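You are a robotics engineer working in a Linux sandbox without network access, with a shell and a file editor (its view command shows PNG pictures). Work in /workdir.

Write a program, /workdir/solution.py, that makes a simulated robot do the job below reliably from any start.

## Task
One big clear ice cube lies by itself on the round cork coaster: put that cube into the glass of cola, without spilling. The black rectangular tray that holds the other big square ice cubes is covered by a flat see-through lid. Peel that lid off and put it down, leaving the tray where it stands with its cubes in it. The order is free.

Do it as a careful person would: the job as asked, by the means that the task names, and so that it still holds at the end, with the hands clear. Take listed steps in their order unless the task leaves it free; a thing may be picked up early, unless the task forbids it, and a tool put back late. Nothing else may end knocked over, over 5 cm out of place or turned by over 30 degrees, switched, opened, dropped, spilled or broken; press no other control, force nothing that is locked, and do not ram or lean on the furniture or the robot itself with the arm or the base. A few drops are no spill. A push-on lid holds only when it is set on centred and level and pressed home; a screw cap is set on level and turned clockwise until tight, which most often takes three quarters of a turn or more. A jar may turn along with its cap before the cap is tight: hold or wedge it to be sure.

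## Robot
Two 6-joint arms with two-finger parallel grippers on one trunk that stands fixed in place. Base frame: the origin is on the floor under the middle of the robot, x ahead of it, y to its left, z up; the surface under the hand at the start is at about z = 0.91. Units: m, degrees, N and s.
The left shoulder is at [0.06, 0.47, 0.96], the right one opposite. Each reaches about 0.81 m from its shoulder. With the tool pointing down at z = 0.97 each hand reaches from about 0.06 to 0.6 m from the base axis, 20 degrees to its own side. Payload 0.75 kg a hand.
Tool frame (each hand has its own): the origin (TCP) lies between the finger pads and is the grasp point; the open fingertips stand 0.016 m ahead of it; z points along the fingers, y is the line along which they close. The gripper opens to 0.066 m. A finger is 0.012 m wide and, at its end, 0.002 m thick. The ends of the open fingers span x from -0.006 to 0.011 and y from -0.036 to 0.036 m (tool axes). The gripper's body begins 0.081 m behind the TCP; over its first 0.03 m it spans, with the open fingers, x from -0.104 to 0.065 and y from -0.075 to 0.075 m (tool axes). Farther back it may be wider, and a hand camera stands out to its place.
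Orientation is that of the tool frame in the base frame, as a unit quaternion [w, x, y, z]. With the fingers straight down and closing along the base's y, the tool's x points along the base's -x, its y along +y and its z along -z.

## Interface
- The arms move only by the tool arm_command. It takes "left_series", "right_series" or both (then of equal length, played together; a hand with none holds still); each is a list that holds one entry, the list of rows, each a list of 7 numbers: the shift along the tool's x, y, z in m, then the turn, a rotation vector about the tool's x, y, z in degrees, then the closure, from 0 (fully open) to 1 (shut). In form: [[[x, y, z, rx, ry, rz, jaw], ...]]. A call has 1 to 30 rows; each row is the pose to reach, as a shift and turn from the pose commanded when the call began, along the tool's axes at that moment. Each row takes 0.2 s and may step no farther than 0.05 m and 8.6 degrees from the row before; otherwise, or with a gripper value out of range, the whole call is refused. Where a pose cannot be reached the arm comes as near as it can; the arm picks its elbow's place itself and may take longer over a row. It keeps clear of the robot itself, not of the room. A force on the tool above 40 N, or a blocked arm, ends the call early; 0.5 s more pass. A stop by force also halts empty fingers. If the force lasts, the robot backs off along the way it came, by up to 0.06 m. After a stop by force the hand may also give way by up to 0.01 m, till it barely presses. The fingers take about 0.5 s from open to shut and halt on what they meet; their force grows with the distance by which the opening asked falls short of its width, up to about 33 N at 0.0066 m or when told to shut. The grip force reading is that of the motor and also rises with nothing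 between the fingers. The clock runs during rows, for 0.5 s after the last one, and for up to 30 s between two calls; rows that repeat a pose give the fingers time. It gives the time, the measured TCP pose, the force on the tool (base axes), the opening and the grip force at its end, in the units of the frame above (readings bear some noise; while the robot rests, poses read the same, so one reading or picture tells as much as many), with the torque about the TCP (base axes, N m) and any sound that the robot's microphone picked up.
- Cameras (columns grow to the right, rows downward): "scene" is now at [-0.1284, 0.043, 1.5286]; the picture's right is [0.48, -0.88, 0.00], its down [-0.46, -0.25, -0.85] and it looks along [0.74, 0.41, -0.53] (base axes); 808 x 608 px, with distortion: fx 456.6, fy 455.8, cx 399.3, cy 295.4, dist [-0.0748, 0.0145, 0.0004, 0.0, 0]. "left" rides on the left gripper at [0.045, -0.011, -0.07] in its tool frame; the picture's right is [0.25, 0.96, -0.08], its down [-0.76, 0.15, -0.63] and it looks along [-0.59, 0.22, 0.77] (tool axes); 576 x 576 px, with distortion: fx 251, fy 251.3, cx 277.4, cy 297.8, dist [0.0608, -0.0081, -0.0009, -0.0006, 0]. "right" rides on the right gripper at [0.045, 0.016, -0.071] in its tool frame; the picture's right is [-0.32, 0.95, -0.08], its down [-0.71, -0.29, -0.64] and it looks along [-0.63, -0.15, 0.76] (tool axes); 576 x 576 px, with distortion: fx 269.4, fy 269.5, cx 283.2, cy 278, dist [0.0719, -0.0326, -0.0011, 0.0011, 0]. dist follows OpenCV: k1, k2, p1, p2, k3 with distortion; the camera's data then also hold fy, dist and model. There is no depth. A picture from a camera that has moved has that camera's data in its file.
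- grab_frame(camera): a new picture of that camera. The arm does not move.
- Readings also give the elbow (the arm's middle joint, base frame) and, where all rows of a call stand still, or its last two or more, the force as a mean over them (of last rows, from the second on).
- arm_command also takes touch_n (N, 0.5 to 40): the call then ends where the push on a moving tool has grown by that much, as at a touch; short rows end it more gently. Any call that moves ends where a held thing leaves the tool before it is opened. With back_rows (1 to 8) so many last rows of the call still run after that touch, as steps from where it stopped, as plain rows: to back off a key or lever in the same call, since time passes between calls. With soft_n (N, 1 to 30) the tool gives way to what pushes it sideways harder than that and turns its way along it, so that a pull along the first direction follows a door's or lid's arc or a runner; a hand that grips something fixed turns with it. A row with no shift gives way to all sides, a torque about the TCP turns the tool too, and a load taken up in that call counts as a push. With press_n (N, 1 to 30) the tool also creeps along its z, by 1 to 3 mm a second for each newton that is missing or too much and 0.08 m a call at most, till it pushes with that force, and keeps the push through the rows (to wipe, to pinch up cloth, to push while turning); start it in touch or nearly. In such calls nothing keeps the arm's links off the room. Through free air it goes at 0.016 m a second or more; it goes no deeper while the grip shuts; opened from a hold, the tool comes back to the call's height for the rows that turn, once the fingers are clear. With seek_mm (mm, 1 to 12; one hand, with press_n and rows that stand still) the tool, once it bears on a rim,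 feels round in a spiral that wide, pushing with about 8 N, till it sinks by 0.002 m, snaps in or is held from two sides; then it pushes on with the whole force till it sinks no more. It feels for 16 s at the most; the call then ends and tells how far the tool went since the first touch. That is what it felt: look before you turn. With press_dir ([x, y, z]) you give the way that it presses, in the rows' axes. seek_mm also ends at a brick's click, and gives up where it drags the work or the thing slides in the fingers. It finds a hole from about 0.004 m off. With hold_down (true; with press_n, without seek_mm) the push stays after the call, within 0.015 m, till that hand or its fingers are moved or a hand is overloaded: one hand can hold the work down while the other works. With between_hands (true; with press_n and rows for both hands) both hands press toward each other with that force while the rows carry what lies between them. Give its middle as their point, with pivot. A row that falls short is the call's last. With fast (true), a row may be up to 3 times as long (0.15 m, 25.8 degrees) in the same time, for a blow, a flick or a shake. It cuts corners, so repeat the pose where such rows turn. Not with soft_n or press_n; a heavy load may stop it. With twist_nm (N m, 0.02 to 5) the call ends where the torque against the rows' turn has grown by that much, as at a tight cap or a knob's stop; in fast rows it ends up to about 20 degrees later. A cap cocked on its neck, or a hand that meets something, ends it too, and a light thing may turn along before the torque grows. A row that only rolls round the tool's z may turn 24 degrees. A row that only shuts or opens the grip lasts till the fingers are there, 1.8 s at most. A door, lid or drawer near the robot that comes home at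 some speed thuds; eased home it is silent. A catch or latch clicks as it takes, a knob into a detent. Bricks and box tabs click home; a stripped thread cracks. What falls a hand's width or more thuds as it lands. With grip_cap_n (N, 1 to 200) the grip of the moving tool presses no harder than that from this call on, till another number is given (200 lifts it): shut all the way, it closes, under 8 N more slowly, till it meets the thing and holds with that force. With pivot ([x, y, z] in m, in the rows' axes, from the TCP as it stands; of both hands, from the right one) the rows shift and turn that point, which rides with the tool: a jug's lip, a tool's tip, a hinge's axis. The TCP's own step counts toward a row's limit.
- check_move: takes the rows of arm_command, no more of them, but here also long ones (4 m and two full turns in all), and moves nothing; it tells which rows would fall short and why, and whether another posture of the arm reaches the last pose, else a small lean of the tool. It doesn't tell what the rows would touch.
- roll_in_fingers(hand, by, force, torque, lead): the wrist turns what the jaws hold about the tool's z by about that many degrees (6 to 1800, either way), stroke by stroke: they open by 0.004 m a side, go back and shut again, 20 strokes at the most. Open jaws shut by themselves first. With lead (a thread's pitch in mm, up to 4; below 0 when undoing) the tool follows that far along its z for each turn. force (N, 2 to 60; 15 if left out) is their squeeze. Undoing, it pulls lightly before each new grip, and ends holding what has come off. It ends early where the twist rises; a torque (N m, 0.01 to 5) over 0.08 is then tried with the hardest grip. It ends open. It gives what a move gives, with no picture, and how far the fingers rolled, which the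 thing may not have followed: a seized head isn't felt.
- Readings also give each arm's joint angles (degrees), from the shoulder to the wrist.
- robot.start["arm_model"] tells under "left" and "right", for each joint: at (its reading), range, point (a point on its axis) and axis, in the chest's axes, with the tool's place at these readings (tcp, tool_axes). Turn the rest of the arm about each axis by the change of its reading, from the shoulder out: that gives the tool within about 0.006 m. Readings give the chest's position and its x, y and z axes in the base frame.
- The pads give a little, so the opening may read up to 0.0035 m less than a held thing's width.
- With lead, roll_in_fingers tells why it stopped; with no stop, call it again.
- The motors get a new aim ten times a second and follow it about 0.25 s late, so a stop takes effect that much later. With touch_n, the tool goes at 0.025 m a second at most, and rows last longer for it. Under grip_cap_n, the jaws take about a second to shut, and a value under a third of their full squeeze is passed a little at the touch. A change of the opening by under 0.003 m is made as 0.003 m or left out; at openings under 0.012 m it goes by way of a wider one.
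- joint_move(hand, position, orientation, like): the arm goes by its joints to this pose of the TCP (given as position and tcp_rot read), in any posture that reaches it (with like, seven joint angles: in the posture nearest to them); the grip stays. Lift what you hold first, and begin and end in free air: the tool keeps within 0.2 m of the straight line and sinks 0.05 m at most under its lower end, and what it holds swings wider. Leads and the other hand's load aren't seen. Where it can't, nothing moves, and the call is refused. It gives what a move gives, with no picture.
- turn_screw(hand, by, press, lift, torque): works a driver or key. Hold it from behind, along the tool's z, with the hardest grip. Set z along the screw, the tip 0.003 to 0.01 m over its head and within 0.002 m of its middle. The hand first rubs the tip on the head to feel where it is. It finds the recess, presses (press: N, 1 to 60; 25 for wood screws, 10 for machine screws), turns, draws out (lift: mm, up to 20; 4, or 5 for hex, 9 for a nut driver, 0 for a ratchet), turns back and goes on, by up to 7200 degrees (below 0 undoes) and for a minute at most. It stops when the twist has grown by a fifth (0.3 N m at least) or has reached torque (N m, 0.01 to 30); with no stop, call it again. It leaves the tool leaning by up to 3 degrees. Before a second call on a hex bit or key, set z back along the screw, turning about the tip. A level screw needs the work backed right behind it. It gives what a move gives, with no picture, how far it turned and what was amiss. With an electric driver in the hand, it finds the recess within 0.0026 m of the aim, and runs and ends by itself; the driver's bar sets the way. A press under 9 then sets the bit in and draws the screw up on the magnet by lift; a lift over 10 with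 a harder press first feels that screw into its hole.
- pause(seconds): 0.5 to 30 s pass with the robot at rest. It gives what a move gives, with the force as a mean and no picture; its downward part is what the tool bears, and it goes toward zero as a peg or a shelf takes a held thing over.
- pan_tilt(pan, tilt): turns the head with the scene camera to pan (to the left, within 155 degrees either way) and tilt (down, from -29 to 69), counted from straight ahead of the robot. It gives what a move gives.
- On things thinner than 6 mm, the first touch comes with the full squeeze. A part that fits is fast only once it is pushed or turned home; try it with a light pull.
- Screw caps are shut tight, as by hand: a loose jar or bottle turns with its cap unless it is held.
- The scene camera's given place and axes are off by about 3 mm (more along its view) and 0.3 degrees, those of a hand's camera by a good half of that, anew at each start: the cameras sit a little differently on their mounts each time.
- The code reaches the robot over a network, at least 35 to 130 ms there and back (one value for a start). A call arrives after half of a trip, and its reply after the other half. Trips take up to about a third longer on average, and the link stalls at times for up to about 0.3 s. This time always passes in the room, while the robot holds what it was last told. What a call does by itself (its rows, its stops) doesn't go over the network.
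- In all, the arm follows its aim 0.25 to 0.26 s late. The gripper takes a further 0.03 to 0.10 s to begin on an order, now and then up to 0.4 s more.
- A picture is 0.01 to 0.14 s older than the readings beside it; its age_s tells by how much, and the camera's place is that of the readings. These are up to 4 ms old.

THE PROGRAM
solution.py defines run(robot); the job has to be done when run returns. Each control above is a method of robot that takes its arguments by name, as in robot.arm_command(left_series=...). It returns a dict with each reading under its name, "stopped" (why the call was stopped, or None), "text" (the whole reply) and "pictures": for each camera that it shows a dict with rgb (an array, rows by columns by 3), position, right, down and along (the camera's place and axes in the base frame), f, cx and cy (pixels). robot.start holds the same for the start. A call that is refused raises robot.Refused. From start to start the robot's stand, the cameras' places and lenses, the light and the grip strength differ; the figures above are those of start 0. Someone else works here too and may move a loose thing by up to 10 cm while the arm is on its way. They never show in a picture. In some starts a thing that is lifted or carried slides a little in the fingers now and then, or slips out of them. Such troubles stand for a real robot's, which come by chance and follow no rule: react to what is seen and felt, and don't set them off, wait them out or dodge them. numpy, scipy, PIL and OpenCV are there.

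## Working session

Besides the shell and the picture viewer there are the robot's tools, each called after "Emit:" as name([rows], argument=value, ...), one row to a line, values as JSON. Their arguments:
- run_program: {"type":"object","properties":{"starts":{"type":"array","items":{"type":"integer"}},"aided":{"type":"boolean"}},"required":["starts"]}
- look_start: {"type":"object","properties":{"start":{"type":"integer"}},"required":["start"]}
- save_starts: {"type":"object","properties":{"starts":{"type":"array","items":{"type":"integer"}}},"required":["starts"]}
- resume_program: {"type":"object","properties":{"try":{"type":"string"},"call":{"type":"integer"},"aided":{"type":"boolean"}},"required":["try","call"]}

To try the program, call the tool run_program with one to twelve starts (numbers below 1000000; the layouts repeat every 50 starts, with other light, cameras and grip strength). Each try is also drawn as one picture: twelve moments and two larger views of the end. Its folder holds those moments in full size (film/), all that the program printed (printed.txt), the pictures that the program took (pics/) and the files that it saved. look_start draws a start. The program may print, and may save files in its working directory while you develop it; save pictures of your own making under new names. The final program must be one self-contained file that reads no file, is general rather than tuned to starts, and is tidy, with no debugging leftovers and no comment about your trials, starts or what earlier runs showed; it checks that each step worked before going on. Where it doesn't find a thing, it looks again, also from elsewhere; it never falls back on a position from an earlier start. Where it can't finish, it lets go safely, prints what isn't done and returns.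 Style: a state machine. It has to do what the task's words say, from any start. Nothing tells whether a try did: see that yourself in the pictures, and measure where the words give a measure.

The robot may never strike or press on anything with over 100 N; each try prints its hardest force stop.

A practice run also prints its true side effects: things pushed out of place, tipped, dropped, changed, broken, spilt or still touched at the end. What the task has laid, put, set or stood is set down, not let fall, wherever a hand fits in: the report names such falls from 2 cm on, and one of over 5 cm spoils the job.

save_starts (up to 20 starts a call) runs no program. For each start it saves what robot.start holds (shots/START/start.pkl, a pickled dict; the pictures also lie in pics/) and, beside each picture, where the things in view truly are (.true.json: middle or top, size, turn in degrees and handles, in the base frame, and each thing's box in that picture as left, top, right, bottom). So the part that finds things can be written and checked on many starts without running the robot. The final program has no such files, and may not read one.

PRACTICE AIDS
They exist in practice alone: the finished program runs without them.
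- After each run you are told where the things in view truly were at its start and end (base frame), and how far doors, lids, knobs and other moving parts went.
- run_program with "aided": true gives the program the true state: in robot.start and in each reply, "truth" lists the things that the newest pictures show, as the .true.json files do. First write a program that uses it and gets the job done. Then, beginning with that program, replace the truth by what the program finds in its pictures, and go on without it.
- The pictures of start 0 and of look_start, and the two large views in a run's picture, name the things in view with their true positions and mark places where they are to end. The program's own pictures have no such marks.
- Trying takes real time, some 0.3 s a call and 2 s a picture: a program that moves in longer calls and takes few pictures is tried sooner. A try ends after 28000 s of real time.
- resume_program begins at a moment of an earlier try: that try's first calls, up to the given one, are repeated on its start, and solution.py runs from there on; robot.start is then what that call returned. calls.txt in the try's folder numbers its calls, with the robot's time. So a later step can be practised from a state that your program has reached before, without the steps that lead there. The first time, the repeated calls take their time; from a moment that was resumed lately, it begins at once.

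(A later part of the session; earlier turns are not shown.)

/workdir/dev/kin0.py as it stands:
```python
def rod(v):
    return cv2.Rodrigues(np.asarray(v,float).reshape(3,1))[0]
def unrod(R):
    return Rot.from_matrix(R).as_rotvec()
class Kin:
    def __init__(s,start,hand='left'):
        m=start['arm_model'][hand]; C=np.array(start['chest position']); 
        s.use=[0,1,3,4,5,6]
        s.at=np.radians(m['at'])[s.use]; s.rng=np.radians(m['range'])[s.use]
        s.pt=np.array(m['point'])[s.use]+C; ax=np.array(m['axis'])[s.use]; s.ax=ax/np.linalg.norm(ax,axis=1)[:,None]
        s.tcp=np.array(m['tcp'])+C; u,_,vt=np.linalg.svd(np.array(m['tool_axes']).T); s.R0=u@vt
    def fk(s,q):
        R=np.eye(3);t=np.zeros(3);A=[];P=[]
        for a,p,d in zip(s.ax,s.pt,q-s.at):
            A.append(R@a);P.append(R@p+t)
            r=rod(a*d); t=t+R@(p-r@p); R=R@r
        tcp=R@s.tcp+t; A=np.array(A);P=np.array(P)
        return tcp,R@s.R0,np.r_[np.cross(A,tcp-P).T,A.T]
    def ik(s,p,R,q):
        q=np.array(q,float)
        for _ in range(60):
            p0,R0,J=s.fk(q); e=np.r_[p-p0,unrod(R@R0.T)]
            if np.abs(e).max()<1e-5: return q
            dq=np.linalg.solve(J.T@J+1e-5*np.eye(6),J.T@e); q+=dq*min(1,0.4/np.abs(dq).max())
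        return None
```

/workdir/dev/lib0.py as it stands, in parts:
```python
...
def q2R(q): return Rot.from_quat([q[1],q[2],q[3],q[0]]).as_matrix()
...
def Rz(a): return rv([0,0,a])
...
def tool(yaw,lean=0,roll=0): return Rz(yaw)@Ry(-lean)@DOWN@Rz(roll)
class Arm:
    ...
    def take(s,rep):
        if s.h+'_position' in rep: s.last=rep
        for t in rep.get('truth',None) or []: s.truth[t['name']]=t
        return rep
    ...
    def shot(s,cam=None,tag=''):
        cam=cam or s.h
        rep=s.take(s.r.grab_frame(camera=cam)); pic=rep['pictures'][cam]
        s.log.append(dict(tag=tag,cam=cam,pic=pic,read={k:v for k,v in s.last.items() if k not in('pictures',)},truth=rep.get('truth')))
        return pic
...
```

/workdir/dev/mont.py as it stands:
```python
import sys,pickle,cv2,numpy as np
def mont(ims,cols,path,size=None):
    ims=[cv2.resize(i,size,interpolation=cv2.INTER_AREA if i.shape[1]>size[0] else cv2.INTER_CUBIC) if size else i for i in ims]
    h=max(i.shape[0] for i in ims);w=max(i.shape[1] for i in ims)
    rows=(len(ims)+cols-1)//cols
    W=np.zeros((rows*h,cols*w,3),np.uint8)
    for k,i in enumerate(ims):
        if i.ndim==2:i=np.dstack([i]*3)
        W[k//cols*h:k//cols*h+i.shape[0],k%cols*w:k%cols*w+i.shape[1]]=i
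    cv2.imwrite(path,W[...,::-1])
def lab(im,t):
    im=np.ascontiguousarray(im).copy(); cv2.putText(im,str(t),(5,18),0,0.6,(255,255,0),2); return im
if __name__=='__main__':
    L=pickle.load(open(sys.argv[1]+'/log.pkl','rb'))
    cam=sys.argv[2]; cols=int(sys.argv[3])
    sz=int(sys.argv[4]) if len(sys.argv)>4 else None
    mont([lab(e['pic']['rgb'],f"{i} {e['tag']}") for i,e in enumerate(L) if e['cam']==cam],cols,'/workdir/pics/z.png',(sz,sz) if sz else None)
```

```bash
cd /workdir/dev; python3 -c "import matplotlib; print(matplotlib.__version__)"; cat > t3.py <<'E'
exec(open('/workdir/dev/lib0.py').read());exec(open('/workdir/dev/kin0.py').read())
np.set_printoptions(precision=2,formatter={'float':lambda x:f'{x:5.2f}'})
D=pickle.load(open('/workdir/runs/005_start0/id.pkl','rb'))
k=Kin(pickle.load(open('/workdir/shots/0/start.pkl','rb')))
pq=None
for i,(qc,r,tag) in enumerate(D):
    q=k.ik(np.array(r['left_position']),q2R(r['left_tcp_rot']),qc)
    J=k.fk(q)[2]; tau=J.T@np.r_[r['left_ft_force'],r['left_ft_torque']]
    if pq is not None and (i<22 or 55<i<70): print(tag[:2],'dcmd',np.degrees(qc-pc),'dq',np.degrees(q-pq),'c-m',np.degrees(qc-q),'tau',tau)
    pq,pc=q,qc
E
python3 t3.py
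```

```text
mv dcmd [ 0.68 -1.15 -2.30 -2.42  1.57  2.06] dq [ 0.76 -1.10 -1.69 -2.19  1.28  1.19] c-m [ 0.14 -1.45 -0.50 -0.83 -0.04  0.56] tau [-0.14  2.34  2.03  0.90 -0.59  0.07]
pa dcmd [ 0.00  0.00  0.00  0.00  0.00  0.00] dq [ 0.06 -0.17  0.06 -0.36 -0.03  0.24] c-m [ 0.08 -1.28 -0.56 -0.46 -0.01  0.31] tau [ 0.20  2.05  1.25  0.61 -0.72  0.01]
mv dcmd [ 0.21  0.46  0.09  0.87  0.63 -0.99] dq [ 0.06 -0.01  0.01  0.64  0.21 -0.72] c-m [ 0.23 -0.81 -0.48 -0.23  0.41  0.04] tau [-0.38  1.32  1.47  0.36 -0.29 -0.04]
mv dcmd [ 0.36 -0.47  0.23 -0.32  0.36  0.04] dq [ 0.31 -0.01 -0.03  0.09  0.62 -0.46] c-m [ 0.27 -1.27 -0.22 -0.65  0.15  0.54] tau [ 0.54  2.37  1.18  0.47 -1.17 -0.03]
mv dcmd [-2.26  0.77 -0.38 -0.01 -1.71 -0.37] dq [-1.80 -0.04  0.10 -0.40 -1.15  0.19] c-m [-0.18 -0.45 -0.70 -0.25 -0.42 -0.03] tau [-0.53  0.49  2.65  1.08  1.33  0.07]
mv dcmd [ 0.23 -0.23  0.99  0.96  0.37  0.30] dq [-0.02  0.01  0.82  0.42 -0.24  0.31] c-m [ 0.07 -0.69 -0.53  0.29  0.19 -0.04] tau [ 1.40  0.35 -2.36 -0.75 -1.28 -0.09]
mv dcmd [ 0.19 -0.11 -0.36  0.22  0.03 -0.19] dq [ 0.06  0.04 -0.31  0.94  0.14 -0.26] c-m [ 0.21 -0.85 -0.58 -0.43  0.07  0.03] tau [-0.60  1.98  3.01  0.90  0.14 -0.01]
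pa dcmd [ 0.00  0.00  0.00  0.00  0.00  0.00] dq [ 0.01  0.01 -0.03  0.01  0.02 -0.01] c-m [ 0.19 -0.86 -0.55 -0.44  0.05  0.04] tau [-0.68  1.79  3.05  0.90  0.26 -0.03]
mv dcmd [ 0.51  2.68  3.90 -0.02 -0.89 -1.74] dq [ 0.64  1.56  3.35 -0.28 -0.43 -1.62] c-m [ 0.07  0.26 -0.00 -0.17 -0.41 -0.08] tau [-0.21 -1.84 -2.06 -0.80  0.51  0.03]
mv dcmd [ 0.19 -0.32 -0.22  0.78 -0.55  0.25] dq [ 0.17  0.03  0.10  0.81 -0.74 -0.10] c-m [ 0.08 -0.10 -0.32 -0.21 -0.22  0.27] tau [-0.38 -0.31  0.09 -0.24  0.69 -0.11]
mv dcmd [-0.42  0.33  0.29 -0.26  0.38 -0.44] dq [-0.26  0.05  0.08 -0.04 -0.12 -0.30] c-m [-0.07  0.19 -0.11 -0.43  0.28  0.13] tau [ 0.47 -1.78 -2.13 -0.51 -0.07  0.10]
mv dcmd [-0.52 -3.70 -2.49  1.67 -1.54 -1.15] dq [-0.38 -2.06 -1.86  1.31 -0.66 -1.02] c-m [-0.21 -1.45 -0.75 -0.06 -0.60 -0.00] tau [ 0.61  2.79  2.63  1.00 -0.04 -0.06]
mv dcmd [-0.19 -0.60 -0.82  0.16 -0.40  0.34] dq [-0.29 -0.70 -0.92  0.38 -0.54  0.07] c-m [-0.12 -1.36 -0.65 -0.28 -0.46  0.27] tau [ 0.74  2.11  0.95  0.63 -0.48  0.05]
pa dcmd [ 0.00  0.00  0.00  0.00  0.00  0.00] dq [ 0.00 -0.09 -0.03  0.10 -0.22  0.01] c-m [-0.12 -1.27 -0.62 -0.38 -0.24  0.26] tau [ 0.92  2.10  0.85  0.62 -0.54  0.03]
mv dcmd [-0.30  0.44 -0.13 -0.39  0.13  0.43] dq [-0.42 -0.02 -0.10 -0.04 -0.02  0.02] c-m [ 0.00 -0.80 -0.65 -0.73 -0.08  0.67] tau [-0.15  1.58  2.38  0.95  0.55  0.05]
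mv dcmd [ 1.01  4.18  1.20 -1.62  2.22  3.94] dq [ 0.67  3.19  0.54 -1.87  1.74  4.19] c-m [ 0.35  0.19  0.01 -0.49  0.40  0.43] tau [-0.30 -1.60 -1.93 -0.69 -0.24  0.04]
mv dcmd [ 0.90 -0.08  0.52 -0.01  0.06  0.57] dq [ 1.01  0.25  0.66 -0.40  0.37  1.11] c-m [ 0.23 -0.14 -0.13 -0.10  0.09 -0.11] tau [-0.14 -1.58 -2.33 -0.81 -0.01  0.03]
mv dcmd [-0.09  0.23  0.21  0.43 -0.39  0.23] dq [ 0.12  0.07  0.10  0.61 -0.08 -0.15] c-m [ 0.03  0.03 -0.02 -0.28 -0.21  0.28] tau [-0.17 -1.22 -0.31 -0.25  0.67 -0.04]
mv dcmd [ 1.62 -0.09 -3.15  1.77  2.13 -0.99] dq [ 1.33  0.13 -2.68  1.85  1.64 -0.93] c-m [ 0.32 -0.19 -0.49 -0.37  0.28  0.22] tau [-1.99  0.06  2.79  0.45  1.39 -0.06]
pa dcmd [ 0.00  0.00  0.00  0.00  0.00  0.00] dq [ 0.03 -0.04  0.01 -0.07 -0.04  0.07] c-m [ 0.30 -0.15 -0.49 -0.30  0.32  0.14] tau [-2.06  0.24  3.33  0.63  1.51 -0.03]
mv dcmd [-0.70  0.95  0.78  0.64 -0.04 -0.54] dq [-0.41  0.71  0.44  0.13 -0.02 -0.24] c-m [-0.00  0.08 -0.15  0.22  0.30 -0.15] tau [ 0.64 -1.45 -1.46 -0.52 -0.13 -0.08]
mv dcmd [ 1.22  1.76 -1.81  1.02  1.61  2.41] dq [ 0.79  1.76 -1.78  1.06  1.58  2.34] c-m [ 0.09 -0.09 -0.85  0.45  0.40  0.38] tau [-0.22  1.16  4.43 -0.24  2.45  0.02]
pa dcmd [ 0.00  0.00  0.00  0.00  0.00  0.00] dq [ 0.02  0.15 -0.17  0.14  0.10  0.05] c-m [ 0.07 -0.24 -0.69  0.31  0.30  0.33] tau [-0.17  1.04  3.67 -0.21  1.92 -0.00]
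mv dcmd [ 0.69 -0.15  0.96  0.95  0.01  0.51] dq [ 0.74  0.04 -0.00  0.82  0.25  0.88] c-m [ 0.02 -0.44  0.27  0.45  0.06 -0.04] tau [-0.66 -1.71 -1.89 -0.41 -0.81  0.00]
mv dcmd [ 0.41 -0.02  0.36  0.20 -0.21  0.27] dq [ 0.11 -0.00  0.33  0.56  0.01  0.09] c-m [ 0.32 -0.46  0.30  0.09 -0.16  0.14] tau [-0.31 -1.66 -2.00 -0.19 -0.66  0.06]
mv dcmd [-1.97 -3.61 -0.06 -4.30 -1.53 -3.54] dq [-1.56 -2.10  0.49 -4.00 -1.34 -3.28] c-m [-0.09 -1.98 -0.25 -0.22 -0.35 -0.12] tau [ 0.24  0.25 -3.74  0.17 -2.75  0.04]
mv dcmd [-0.15  0.17 -0.75  0.87  0.37  0.65] dq [-0.09 -0.11 -0.38  0.37 -0.04  0.20] c-m [-0.15 -1.70 -0.62  0.28  0.06  0.33] tau [ 0.36  2.60  2.55  0.11  0.12 -0.03]
mv dcmd [ 0.40  0.08 -0.46  0.21  0.07  0.33] dq [ 0.03 -0.08 -0.38  0.39  0.05  0.55] c-m [ 0.22 -1.53 -0.70  0.10  0.09  0.11] tau [ 0.27  2.61  2.51  0.06  0.30  0.02]
pa dcmd [ 0.00  0.00  0.00  0.00  0.00  0.00] dq [-0.03 -0.01  0.01  0.11 -0.02 -0.01] c-m [ 0.25 -1.52 -0.71 -0.01  0.11  0.11] tau [-0.40  1.91  0.73 -0.28 -0.50 -0.00]
mv dcmd [-0.44  3.34  4.24  0.31 -1.96 -1.16] dq [-0.07  1.93  3.42  0.14 -1.42 -0.91] c-m [-0.12 -0.12  0.12  0.15 -0.43 -0.13] tau [ 0.28 -1.87 -1.69  0.11  0.14  0.03]
mv dcmd [ 0.51 -0.12  0.18 -0.75  0.45 -0.44] dq [ 0.32  0.11  0.39 -0.65 -0.15 -0.44] c-m [ 0.07 -0.34 -0.10  0.05  0.17 -0.13] tau [-0.18 -1.56 -2.15  0.03 -0.77  0.01]
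mv dcmd [-0.31  0.36  0.06 -0.02  0.40 -0.41] dq [-0.12  0.06  0.13  0.04  0.13 -0.57] c-m [-0.12 -0.05 -0.17 -0.01  0.44  0.03] tau [ 0.40 -1.87 -1.52  0.09 -0.42  0.09]
mv dcmd [ 0.62 -2.67 -4.35  2.38  0.11  0.54] dq [ 0.29 -0.55 -4.00  2.15  0.69  0.34] c-m [ 0.21 -2.17 -0.52  0.23 -0.14  0.23] tau [-0.49  2.73  1.76 -0.37 -0.49  0.03]
mv dcmd [ 0.89 -0.60  0.02 -0.95 -0.67  0.77] dq [ 1.03 -0.90  0.06 -0.68 -0.79  0.92] c-m [ 0.07 -1.87 -0.55 -0.04 -0.02  0.07] tau [-0.46  0.90 -2.10 -0.15 -1.83 -0.07]
pa dcmd [ 0.00  0.00  0.00  0.00  0.00  0.00] dq [-0.00  0.01 -0.05 -0.00  0.04 -0.00] c-m [ 0.07 -1.88 -0.50 -0.04 -0.06  0.07] tau [-0.28  0.84 -2.04 -0.01 -1.76 -0.05]Traceback (most recent call last):
  File "<string>", line 1, in <module>
    import matplotlib; print(matplotlib.__version__)
    ^^^^^^^^^^^^^^^^^
ModuleNotFoundError: No module named 'matplotlib'
```

```bash
cd /workdir; cat > dev/arm1.py <<'E'
BAND=np.radians([0.22,0.9,0.38,0.3,0.4,0.25])
class Arm2(Arm):
    def __init__(s,robot,hand='left'):
        super().__init__(robot,hand)
        s.k=Kin(robot.start if 'arm_model' in robot.start else pickle.load(open('/workdir/shots/0/start.pkl','rb')),hand)
        s.slack=np.zeros(6); s.qc=s.qm.copy(); s.hist=[]
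    @property
    def qm(s):
        q=np.radians(s.q[s.k.use]); r=s.k.ik(s.p,s.R,q)
        return q if r is None or np.abs(r-q).max()>0.02 else r
    def path(s,poses,jaws=None,**kw):
        q0=s.qm; q=q0; base=s.qc-q0-s.slack; pc,Rc,_=s.k.fk(s.qc); sl=s.slack.copy(); rows=[]; Q=[]
        for i,(p,R) in enumerate(poses):
            qn=s.k.ik(p,R,q); assert qn is not None,'ik'
            Q.append(qn); q=qn
        q=q0
        for i,qn in enumerate(Q):
            d=Q[min(i+2,len(Q)-1)]-q
            sl=np.clip(sl+d/np.radians(0.12)*BAND,-BAND,BAND); q=qn
            qc=q+base+sl; p,R,_=s.k.fk(qc)
            if jaws is not None: s.jaw=jaws[i]
            rows.append([float(x) for x in (*(Rc.T@(p-pc)),*np.degrees(unrod(Rc.T@R)),s.jaw)])
        rep=s.take(s.r.arm_command(**{s.h+'_series':[rows]},**kw))
        q1=s.qm
        s.hist.append(dict(q0=q0,qt=q,qc=qc,q1=q1,sl=sl,n=len(rows)))
        if rep['stopped']: s.slack=np.zeros(6); s.qc=q1+base
        else:
            s.qc=qc; s.slack=np.where(np.abs(q1-q0)>np.radians(.15),sl,np.clip(qc-q1-base,-BAND,BAND))
        return rep
    def go(s,p,R=None,jaw=None,step=0.025,hold=1,**kw):
        p0,R0=s.p,s.R; R=R0 if R is None else R; w=unrod(R@R0.T); d=np.array(p)-p0
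        n=int(max(1,np.ceil(np.linalg.norm(d)/step),np.ceil(np.degrees(np.linalg.norm(w))/5.5)))
        n=min(n,30-hold)
        if jaw is not None: s.jaw=jaw
        return s.path([(p0+d*min(1,i/n),rod(w*min(1,i/n))@R0) for i in range(1,n+1+hold)],**kw)
    def grip(s,gap,n=3,**kw):
        s.jaw=1-gap/0.066
        return s.take(s.r.arm_command(**{s.h+'_series':[[[0,0,0,0,0,0,s.jaw]]*n]},**kw))
    def tr(s,*names):
        return ' | '.join(f"{n[:4]} {s.truth[n]['centre']} y{s.truth[n]['yaw']} t{s.truth[n]['tilt']} {s.truth[n]['foot_top_z']}" for n in names)
    def save(s):
        super().save(); pickle.dump(s.hist,open('hist.pkl','wb'))
E
cat > dev/e4.py <<'E'
def run(robot):
    a=Arm2(robot); T=a.truth
    tray=np.array(T[TRAY]['centre']); ty=T[TRAY]['yaw']; top=tray+[0,0,.0255]
    def P(x,y,z): return top+Rz(ty)@[x,y,z]
    R=tool(ty,55,90); g=0.03
    def tip(): 
        t=a.p+a.R@[0,-np.sign(a.R[2,1])*a.gap/2,0.016]; return (Rz(-ty)@(t-top)*1000).round(1)
    def say(t): print(t,tip(),'F',a.F,a.gap,a.tr(TRAY,LID),a.last['stopped'] or '')
    off=R@[0,-np.sign(R[2,1])*g/2,0.016]
    try:
        print(robot.check_move(left_series=[[[0,0,0,0,0,0,0]]])['text'])
        a.go(P(-0.14,0,0.1),R,jaw=1-g/.066)
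        a.go(P(-0.11,0,-0.01)-off,R); say('pre')
        a.go(P(-0.095,0,-0.01)-off,R,step=.005); say('pre'); a.shot(tag='pre')
        for x in np.arange(-0.09,-0.05,0.002):
            a.go(P(x,0,-0.01)-off,R); say(f'x {x:.3f}')
            if abs(T[TRAY]['centre'][0]-tray[0])>0.0005: break
        a.shot(tag='touch')
        for i,z in enumerate(np.arange(-0.008,0.03,0.002)):
            a.go(P(x-0.001,0,z)-off,R); say(f'z {z:.3f}')
            if i%3==2: a.shot(tag=f'z{z:.3f}')
    finally: a.save()
E
cat dev/lib0.py dev/kin0.py dev/arm1.py dev/e4.py > solution.py
```

```text
(no output)
```

Emit:
run_program(starts=[0], aided=true)

```text
start 0: the program ran to its end; ended at 36 s after 42 calls; force stops 0; side effects: cube tray lid is still touched; picture: runs/006_start0/film.png
truly, at the start (base frame, m): big ice cube in the cola middle [0.426, 0.105, 0.937], turned -68.0 degrees; glass of cola middle [0.463, 0.526, 0.956], turned -66.0 degrees; big-cube ice tray middle [0.514, 0.311, 0.936], turned 7.0 degrees; lid of the big-cube ice tray middle [0.514, 0.311, 0.961], turned 7.0 degrees; coaster middle [0.426, 0.105, 0.913], turned -68.0 degrees; kitchen scale tare button middle [0.66, -0.563, 0.929], slid to -0.0 (shut 0.0, open 0.002)
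truly, at the end (base frame, m): big ice cube in the cola middle [0.426, 0.105, 0.937], turned -68.0 degrees; glass of cola middle [0.463, 0.526, 0.956], turned -66.0 degrees; big-cube ice tray middle [0.52, 0.311, 0.936], turned 7.0 degrees; big ice cube middle [0.472, 0.279, 0.936], turned 7.0 degrees; lid of the big-cube ice tray middle [0.522, 0.311, 0.974], turned 7.0 degrees; floor of the far left cell of the big-cube ice tra middle [0.466, 0.33, 0.912], slid to -0.0 (shut 0.0, open 0.03); coaster middle [0.426, 0.105, 0.913], turned -68.0 degrees; domed top of the ice ball mould middle [0.661, 0.099, 0.951], turned -56.0 degrees; top drawer unit drawer middle [0.506, 0.098, 0.78], slid to 0.0 (shut 0.0, open 0.475); ice ball mould middle [0.661, 0.099, 0.923], turned -56.0 degrees; left unit drawer middle [0.445, 0.627, 0.78], slid to 0.0 (shut 0.0, open 0.475); second drawer unit drawer middle [0.506, 0.098, 0.636], slid to 0.0 (shut 0.0, open 0.475); kitchen scale tare button middle [0.66, -0.563, 0.929], slid to -0.0 (shut 0.0, open 0.002)
truly, parts that move: kitchen scale tare button slides from 0 (shut) to 2 (open) mm: -0 at the start, -0 to -0 on the way, -0 at the end; top drawer unit drawer slides from 0 (shut) to 475 (open) mm: 0 at the start, 0 to 0 on the way, 0 at the end; left unit drawer slides from 0 (shut) to 475 (open) mm: 0 at the start, 0 to 0 on the way, 0 at the end; second drawer unit drawer slides from 0 (shut) to 475 (open) mm: 0 at the start, 0 to 0 on the way, 0 at the end; floor of the far left cell of the big-cube ice tra slides from 0 (shut) to 30 (open) mm: -0 at the start, -0 to -0 on the way, -0 at the end
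958, 0.964] 
z -0.002 [-71.4   0.6  -1.5] F [ 0.   1.8 -8.7] 0.0301 big- [0.517, 0.311, 0.936] y7.0 t0 [0.91, 0.961] | lid  [0.517, 0.311, 0.961] y7.0 t0 [0.958, 0.965] 
z 0.000 [-71.2   0.2  -1.8] F [ -2.2  -1.2 -10. ] 0.0301 big- [0.517, 0.311, 0.936] y7.0 t0 [0.91, 0.961] | lid  [0.517, 0.311, 0.961] y7.0 t0 [0.958, 0.965] 
z 0.002 [-70.7  -1.    1.4] F [ 6.5 -4.  -7.4] 0.0304 big- [0.518, 0.311, 0.937] y7.0 t1 [0.91, 0.964] | lid  [0.519, 0.311, 0.963] y7.0 t1 [0.958, 0.968] 
z 0.004 [-72.1   0.9   2.2] F [  2.8  -1.9 -10.8] 0.0304 big- [0.518, 0.311, 0.937] y7.0 t1 [0.91, 0.964] | lid  [0.519, 0.311, 0.963] y7.0 t1 [0.958, 0.968] 
z 0.006 [-71.4   0.8   5.6] F [ -0.2  -3.1 -10.9] 0.0304 big- [0.519, 0.311, 0.939] y7.0 t2 [0.91, 0.967] | lid  [0.52, 0.311, 0.964] y7.0 t2 [0.957, 0.971] 
z 0.008 [-71.4  -1.1  11.2] F [ 1.9 -0.3 -8. ] 0.0299 big- [0.52, 0.311, 0.936] y7.0 t0 [0.91, 0.961] | lid  [0.52, 0.311, 0.967] y7.0 t0 [0.958, 0.976] 
z 0.010 [-70.3   0.1  11.9] F [-4.4  4.  -3.8] 0.0299 big- [0.52, 0.311, 0.936] y7.0 t0 [0.91, 0.961] | lid  [0.52, 0.311, 0.967] y7.0 t0 [0.958, 0.977] 
z 0.012 [-70.3   0.5  12.2] F [-2.9  2.3 -7.1] 0.0299 big- [0.52, 0.311, 0.936] y7.0 t0 [0.91, 0.961] | lid  [0.52, 0.311, 0.968] y7.0 t0 [0.958, 0.978] 
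z 0.014 [-70.7   0.4  14.4] F [ 3.7 -6.2 -4.9] 0.0299 big- [0.52, 0.311, 0.936] y7.0 t0 [0.91, 0.961] | lid  [0.52, 0.311, 0.968] y7.0 t0 [0.958, 0.979] 
z 0.016 [-70.8   0.5  14.7] F [ 0.8 -0.1 -7.1] 0.0299 big- [0.52, 0.311, 0.936] y7.0 t0 [0.91, 0.961] | lid  [0.52, 0.311, 0.969] y7.0 t0 [0.958, 0.98] 
z 0.018 [-71.3  -0.8  16.7] F [ 2.6  1.8 -6.9] 0.0299 big- [0.52, 0.311, 0.936] y7.0 t0 [0.91, 0.961] | lid  [0.52, 0.311, 0.969] y7.0 t0 [0.958, 0.981] 
z 0.020 [-71.5   0.   20.6] F [ 2.7  0.7 -8.5] 0.0299 big- [0.52, 0.311, 0.936] y7.0 t0 [0.91, 0.961] | lid  [0.521, 0.311, 0.971] y7.0 t0 [0.958, 0.984] 
z 0.022 [-71.   -0.1  22.3] F [ 0.7 -1.8 -8.4] 0.0299 big- [0.52, 0.311, 0.936] y7.0 t0 [0.91, 0.961] | lid  [0.521, 0.311, 0.972] y7.0 t0 [0.958, 0.986] 
z 0.024 [-70.7   0.8  24.2] F [-0.2 -2.1 -8.2] 0.0299 big- [0.52, 0.311, 0.936] y7.0 t0 [0.91, 0.961] | lid  [0.521, 0.311, 0.973] y7.0 t0 [0.958, 0.988] 
z 0.026 [-71.5  -0.4  25.8] F [ 2.  -0.7 -9.1] 0.0299 big- [0.52, 0.311, 0.936] y7.0 t0 [0.91, 0.961] | lid  [0.521, 0.311, 0.973] y7.0 t0 [0.958, 0.988] 
z 0.028 [-70.6  -0.7  28.1] F [ 3.7 -0.3 -6.5] 0.0299 big- [0.52, 0.311, 0.936] y7.0 t0 [0.91, 0.961] | lid  [0.522, 0.311, 0.974] y7.0 t0 [0.958, 0.991]
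```

```bash
cd /workdir; head -19 runs/006_start0/printed.txt | cut -c1-150; cat > dev/crop.py <<'E'
import sys,pickle,cv2,numpy as np
from mont import *
L=pickle.load(open(sys.argv[1]+'/log.pkl','rb'))
x,y,w,sz,cols=map(int,sys.argv[2:7])
idx=[int(i) for i in sys.argv[7].split(',')] if len(sys.argv)>7 else range(len(L))
mont([lab(cv2.resize((255*((L[i]['pic']['rgb'][y:y+w,x:x+w] if L[i]['cam']!='scene' else L[i]['pic']['rgb'][150:550,220:620])/255)**.7).astype(np.uint8),(sz,sz),interpolation=cv2.INTER_CUBIC),f"{i} {L[i]['tag']}") for i in idx],cols,'/workdir/pics/z.png')
E
cd dev; python3 crop.py ../runs/006_start0 80 0 380 380 4
```

```text
every row is in reach
pre [-110.    -0.3  -13.1] F [-1.4 -2.2  6.7] 0.0299 big- [0.514, 0.311, 0.936] y7.0 t0 [0.91, 0.961] | lid  [0.514, 0.311, 0.961] y7.0 t0 [0.958, 0.9
pre [-94.7  -0.   -9.8] F [-10.2   6.5   0.1] 0.0299 big- [0.514, 0.311, 0.936] y7.0 t0 [0.91, 0.961] | lid  [0.514, 0.311, 0.961] y7.0 t0 [0.958, 0.9
x -0.090 [-89.8  -0.8  -9.7] F [-9.4  5.8  1.6] 0.0299 big- [0.514, 0.311, 0.936] y7.0 t0 [0.91, 0.961] | lid  [0.514, 0.311, 0.961] y7.0 t0 [0.958, 0
x -0.088 [-88.2  -0.1  -9.6] F [-7.9  5.1  1.2] 0.0299 big- [0.514, 0.311, 0.936] y7.0 t0 [0.91, 0.961] | lid  [0.514, 0.311, 0.961] y7.0 t0 [0.958, 0
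x -0.086 [-85.7   1.6 -11.1] F [-9.2  6.1 -0.1] 0.0299 big- [0.514, 0.311, 0.936] y7.0 t0 [0.91, 0.961] | lid  [0.514, 0.311, 0.961] y7.0 t0 [0.958, 0
x -0.084 [-83.4  -1.1  -8.9] F [-7.8  7.4  0.8] 0.0299 big- [0.514, 0.311, 0.936] y7.0 t0 [0.91, 0.961] | lid  [0.514, 0.311, 0.961] y7.0 t0 [0.958, 0
x -0.082 [-82.   -0.4  -9.3] F [-5.4  2.3  3.8] 0.0299 big- [0.514, 0.311, 0.936] y7.0 t0 [0.91, 0.961] | lid  [0.514, 0.311, 0.961] y7.0 t0 [0.958, 0
x -0.080 [-79.5   0.8 -10. ] F [-8.9  4.4  1.2] 0.0299 big- [0.514, 0.311, 0.936] y7.0 t0 [0.91, 0.961] | lid  [0.514, 0.311, 0.961] y7.0 t0 [0.958, 0
x -0.078 [-78.6  -0.3 -10.7] F [-8.8  5.8  1.1] 0.0299 big- [0.514, 0.311, 0.936] y7.0 t0 [0.91, 0.961] | lid  [0.514, 0.311, 0.961] y7.0 t0 [0.958, 0
x -0.076 [-76.2   0.1  -9.5] F [-9.2  5.6 -0.6] 0.0299 big- [0.514, 0.311, 0.936] y7.0 t0 [0.91, 0.961] | lid  [0.514, 0.311, 0.961] y7.0 t0 [0.958, 0
x -0.074 [-73.1  -1.3  -8.3] F [-7.5  2.4  2.7] 0.0301 big- [0.514, 0.311, 0.936] y7.0 t0 [0.91, 0.961] | lid  [0.514, 0.311, 0.961] y7.0 t0 [0.958, 0
x -0.072 [-73.    0.4 -12.7] F [-7.7  7.2  0.1] 0.0301 big- [0.514, 0.311, 0.936] y7.0 t0 [0.91, 0.961] | lid  [0.514, 0.311, 0.961] y7.0 t0 [0.958, 0
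x -0.070 [-71.   -1.3 -10.8] F [-12.1   5.4   2. ] 0.0304 big- [0.516, 0.311, 0.936] y7.0 t0 [0.91, 0.961] | lid  [0.516, 0.311, 0.961] y7.0 t0 [0.958
z -0.008 [-71.3   0.4  -6.8] F [-2.2 -0.9 -8.8] 0.0304 big- [0.516, 0.311, 0.936] y7.0 t0 [0.91, 0.961] | lid  [0.516, 0.311, 0.961] y7.0 t0 [0.958, 0
z -0.006 [-70.    1.4  -4.2] F [-0.2 -2.  -6.4] 0.0304 big- [0.517, 0.311, 0.936] y7.0 t0 [0.91, 0.961] | lid  [0.517, 0.311, 0.961] y7.0 t0 [0.958, 0
z -0.004 [-70.3  -0.3  -2.7] F [-0.4 -2.4 -7.4] 0.0299 big- [0.517, 0.311, 0.936] y7.0 t0 [0.91, 0.961] | lid  [0.517, 0.311, 0.961] y7.0 t0 [0.958, 0
z -0.002 [-71.4   0.6  -1.5] F [ 0.   1.8 -8.7] 0.0301 big- [0.517, 0.311, 0.936] y7.0 t0 [0.91, 0.961] | lid  [0.517, 0.311, 0.961] y7.0 t0 [0.958, 0
z 0.000 [-71.2   0.2  -1.8] F [ -2.2  -1.2 -10. ] 0.0301 big- [0.517, 0.311, 0.936] y7.0 t0 [0.91, 0.961] | lid  [0.517, 0.311, 0.961] y7.0 t0 [0.958,
```

View /workdir/pics/z.png

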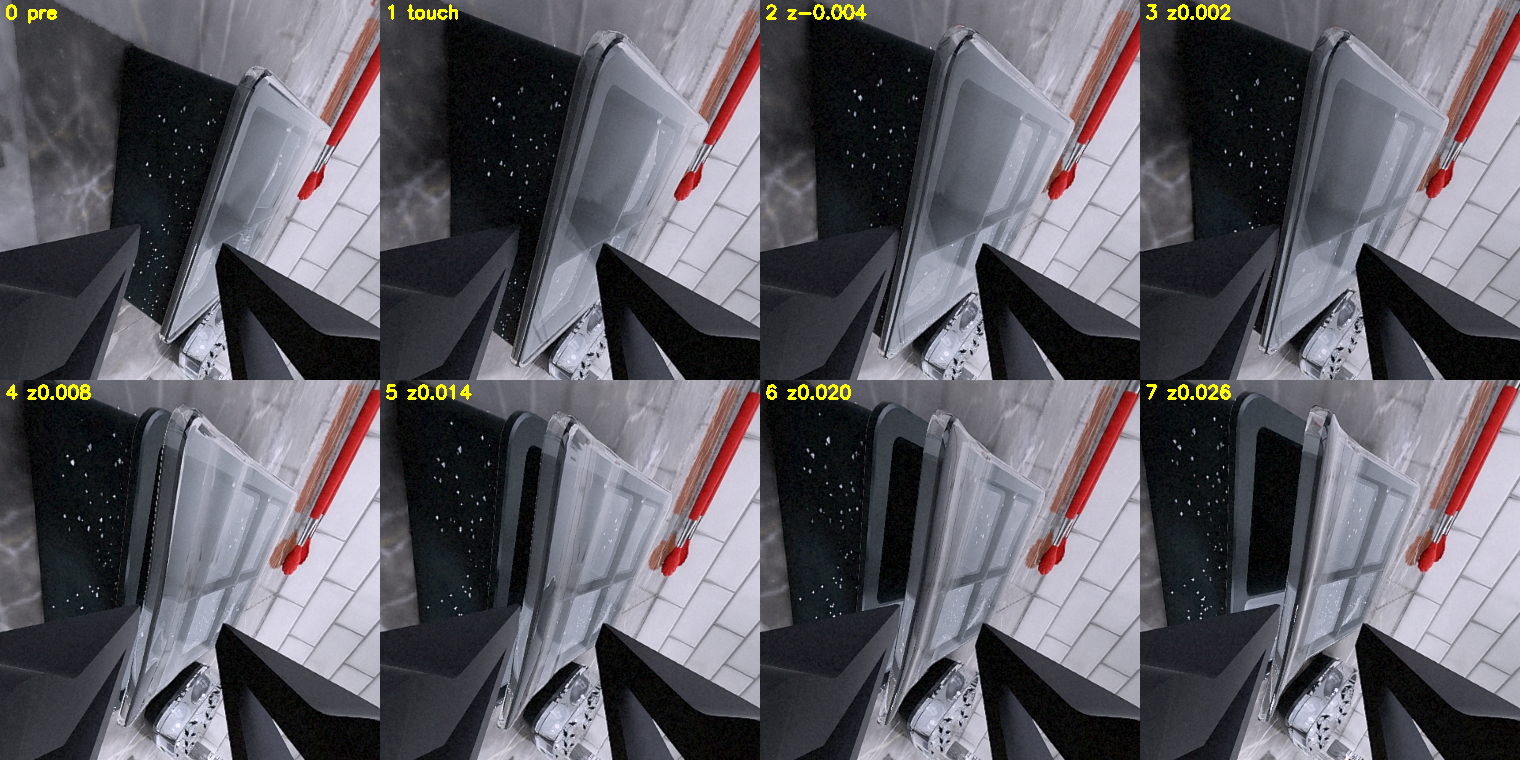

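```bash
cd /workdir; cat > dev/e5.py <<'E'
def run(robot):
    a=Arm2(robot); T=a.truth
    tray=np.array(T[TRAY]['centre']); ty=T[TRAY]['yaw']; top=tray+[0,0,.0255]
    def P(x,y,z): return top+Rz(ty)@[x,y,z]
    def tip(): 
        t=a.p+a.R@[0,-np.sign(a.R[2,1])*a.gap/2,0.016]; return (Rz(-ty)@(t-top)*1000).round(1)
    def loc(n): return (Rz(-ty)@(np.array(T[n]['centre'])-top)*1000).round(0),T[n]['tilt'],((np.array(T[n]['foot_top_z'])-top[2])*1000).round()
    def say(t): print(t,tip(),a.gap,'tray',*loc(TRAY)[:2],'lid',*loc(LID),a.last['stopped'] or '')
    def to(x,z,lean,g,y=0,**kw):
        R=tool(ty,lean,90); return a.go(P(x,y,z)-R@[0,-np.sign(R[2,1])*g/2,0.016],R,jaw=1-g/.066,**kw)
    try:
        g=0.024; L=55
        to(-.14,.08,L,g); to(-.11,-.01,L,g); to(-.09,-.006,L,g,step=.005)
        for x in np.arange(-0.08,-0.05,0.002):
            to(x,-.006,L,g)
            if abs(T[TRAY]['centre'][0]-tray[0])>0.0005: break
        say('touch'); x-=0.002
        to(x,.014,L,g,step=.002); say('up'); a.shot(tag='up')
        for i in range(1,4):
            to(x+.005*i,.014,L,g,step=.002); say('in')
        a.shot(tag='in'); x+=.015
        to(x,.014,L,0.014); say('g14')
        to(x,.014,L,0.0,hold=4); say('g0'); a.shot(tag='shut')
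        for z,dx in [(.04,0),(.07,.01),(.10,.02),(.13,.03),(.16,.04),(.19,.04)]:
            to(x+dx,z,L,0,step=.008); say('lift'); 
            if z in(.07,.13,.19): a.shot(tag=f'z{z}'); a.shot('scene')
        to(x,.19,80,0); say('l80');a.shot('scene')
        to(x,.19,100,0); say('l100');a.shot('scene');a.shot()
    finally: a.save()
E
cat dev/lib0.py dev/kin0.py dev/arm1.py dev/e5.py > solution.py
```

```text
(no output)
```

Emit:
run_program(starts=[0], aided=true)

```text
start 0: the program ran to its end; ended at 36 s after 35 calls; force stops 0; side effects: cube tray lid is still touched; cube tray was dropped, not set down; picture: runs/007_start0/film.png
truly, at the start (base frame, m): big ice cube in the cola middle [0.426, 0.105, 0.937], turned -68.0 degrees; glass of cola middle [0.463, 0.526, 0.956], turned -66.0 degrees; big-cube ice tray middle [0.514, 0.311, 0.936], turned 7.0 degrees; lid of the big-cube ice tray middle [0.514, 0.311, 0.961], turned 7.0 degrees; coaster middle [0.426, 0.105, 0.913], turned -68.0 degrees; kitchen scale tare button middle [0.66, -0.563, 0.929], slid to -0.0 (shut 0.0, open 0.002)
truly, at the end (base frame, m): big ice cube in the cola middle [0.426, 0.105, 0.937], turned -68.0 degrees; glass of cola middle [0.463, 0.526, 0.956], turned -66.0 degrees; big-cube ice tray middle [0.504, 0.314, 1.08], turned 7.0 degrees; big ice cube middle [0.459, 0.283, 1.091], turned 7.0 degrees; lid of the big-cube ice tray middle [0.513, 0.315, 1.114], turned 7.0 degrees; coaster middle [0.426, 0.105, 0.913], turned -68.0 degrees; domed top of the ice ball mould middle [0.661, 0.099, 0.951], turned -56.0 degrees; ice ball mould middle [0.661, 0.099, 0.923], turned -56.0 degrees; top drawer unit drawer middle [0.506, 0.098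, 0.78], slid to 0.0 (shut 0.0, open 0.475); kitchen scale tare button middle [0.66, -0.563, 0.929], slid to -0.0 (shut 0.0, open 0.002)
truly, parts that move: kitchen scale tare button slides from 0 (shut) to 2 (open) mm: -0 at the start, -0 to -0 on the way, -0 at the end; top drawer unit drawer slides from 0 (shut) to 475 (open) mm: 0 at the start, 0 to 0 on the way, 0 at the end; left unit drawer slides from 0 (shut) to 475 (open) mm: 0 at the start, 0 to 0 on the way, 0 at the end; second drawer unit drawer slides from 0 (shut) to 475 (open) mm: 0 at the start, 0 to 0 on the way, 0 at the end; floor of the far left cell of the big-cube ice tra slides from 0 (shut) to 30 (open) mm: -0 at the start, -0 to -0 on the way, -0 at the end; floor of the near left cell of the big-cube ice tr slides from 0 (shut) to 30 (open) mm: -0 at the start, -0 to -0 on the way, -0 at the end; floor of the far middle cell of the big-cube ice t slides from 0 (shut) to 30 (open) mm: -0 at the start, -0 to -0 on the way, -0 at the end; floor of the near middle cell of the big-cube ice  slides from 0 (shut) to 30 (open) mm: -0 at the start, -0 to -0 on the way, -0 at the end
touch [-70.3  -0.9  -5.7] 0.0244 tray [  3.  -0. -25.] 0 lid [ 3. -0. -1.] 0 [-4.  1.] 
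up [-70.5   1.9  15.6] 0.0242 tray [  6.   0. -25.] 0 lid [6. 0. 7.] 0 [-4. 18.] 
in [-66.4  -0.6  12.3] 0.0242 tray [  6.   0. -25.] 0 lid [6. 0. 7.] 0 [-4. 18.] 
in [-62.5  -0.1  14.1] 0.0242 tray [  6.   0. -25.] 0 lid [6. 0. 9.] 0 [-4. 21.] 
in [-56.7   0.7  14.1] 0.0242 tray [  6.   0. -25.] 0 lid [ 7.  0. 10.] 0 [-4. 24.] 
g14 [-56.8  -0.5  14. ] 0.0143 tray [  6.   0. -25.] 0 lid [ 7.  0. 10.] 0 [-4. 24.] 
g0 [-55.9  -0.3  16.4] 0.0026 tray [  3.   1. -25.] 0 lid [ 5.  1. 10.] 0 [-4. 25.] 
lift [-59.5   0.7  33.5] 0.0024 tray [ -5.   2. -24.] 1 lid [-2.  2. 20.] 1 [-4. 44.] 
lift [-48.9   2.   62.3] 0.0024 tray [-15.   2. -17.] 7 lid [-8.  1. 34.] 9 [-7. 75.] 
lift [-38.4  -0.3  98. ] 0.0024 tray [-28.  -2.  15.] 36 lid [-9. -2. 46.] 37 [-18. 111.] 
lift [-27.4   0.3 127.9] 0.0024 tray [-19.  -3.  46.] 40 lid [ 1. -3. 73.] 42 [  6. 141.] 
lift [-19.    0.6 159. ] 0.0024 tray [-12.  -3.  77.] 42 lid [  9.  -2. 105.] 44 [ 36. 172.] 
lift [-16.7  -0.5 189.2] 0.0024 tray [-10.  -4. 109.] 42 lid [ 11.  -4. 135.] 44 [ 66. 202.] 
l80 [-58.1  -2.6 190.1] 0.0024 tray [-35.  -4. 111.] 31 lid [-19.  -4. 139.] 33 [ 85. 194.] 
l100 [-56.   -0.6 189.1] 0.0024 tray [-10.   4. 119.] 12 lid [ -1.   4. 153.] 16 [121. 184.]
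```

```bash
cd /workdir/dev; python3 crop.py ../runs/007_start0 80 0 380 380 4
```

```text
(no output)
```

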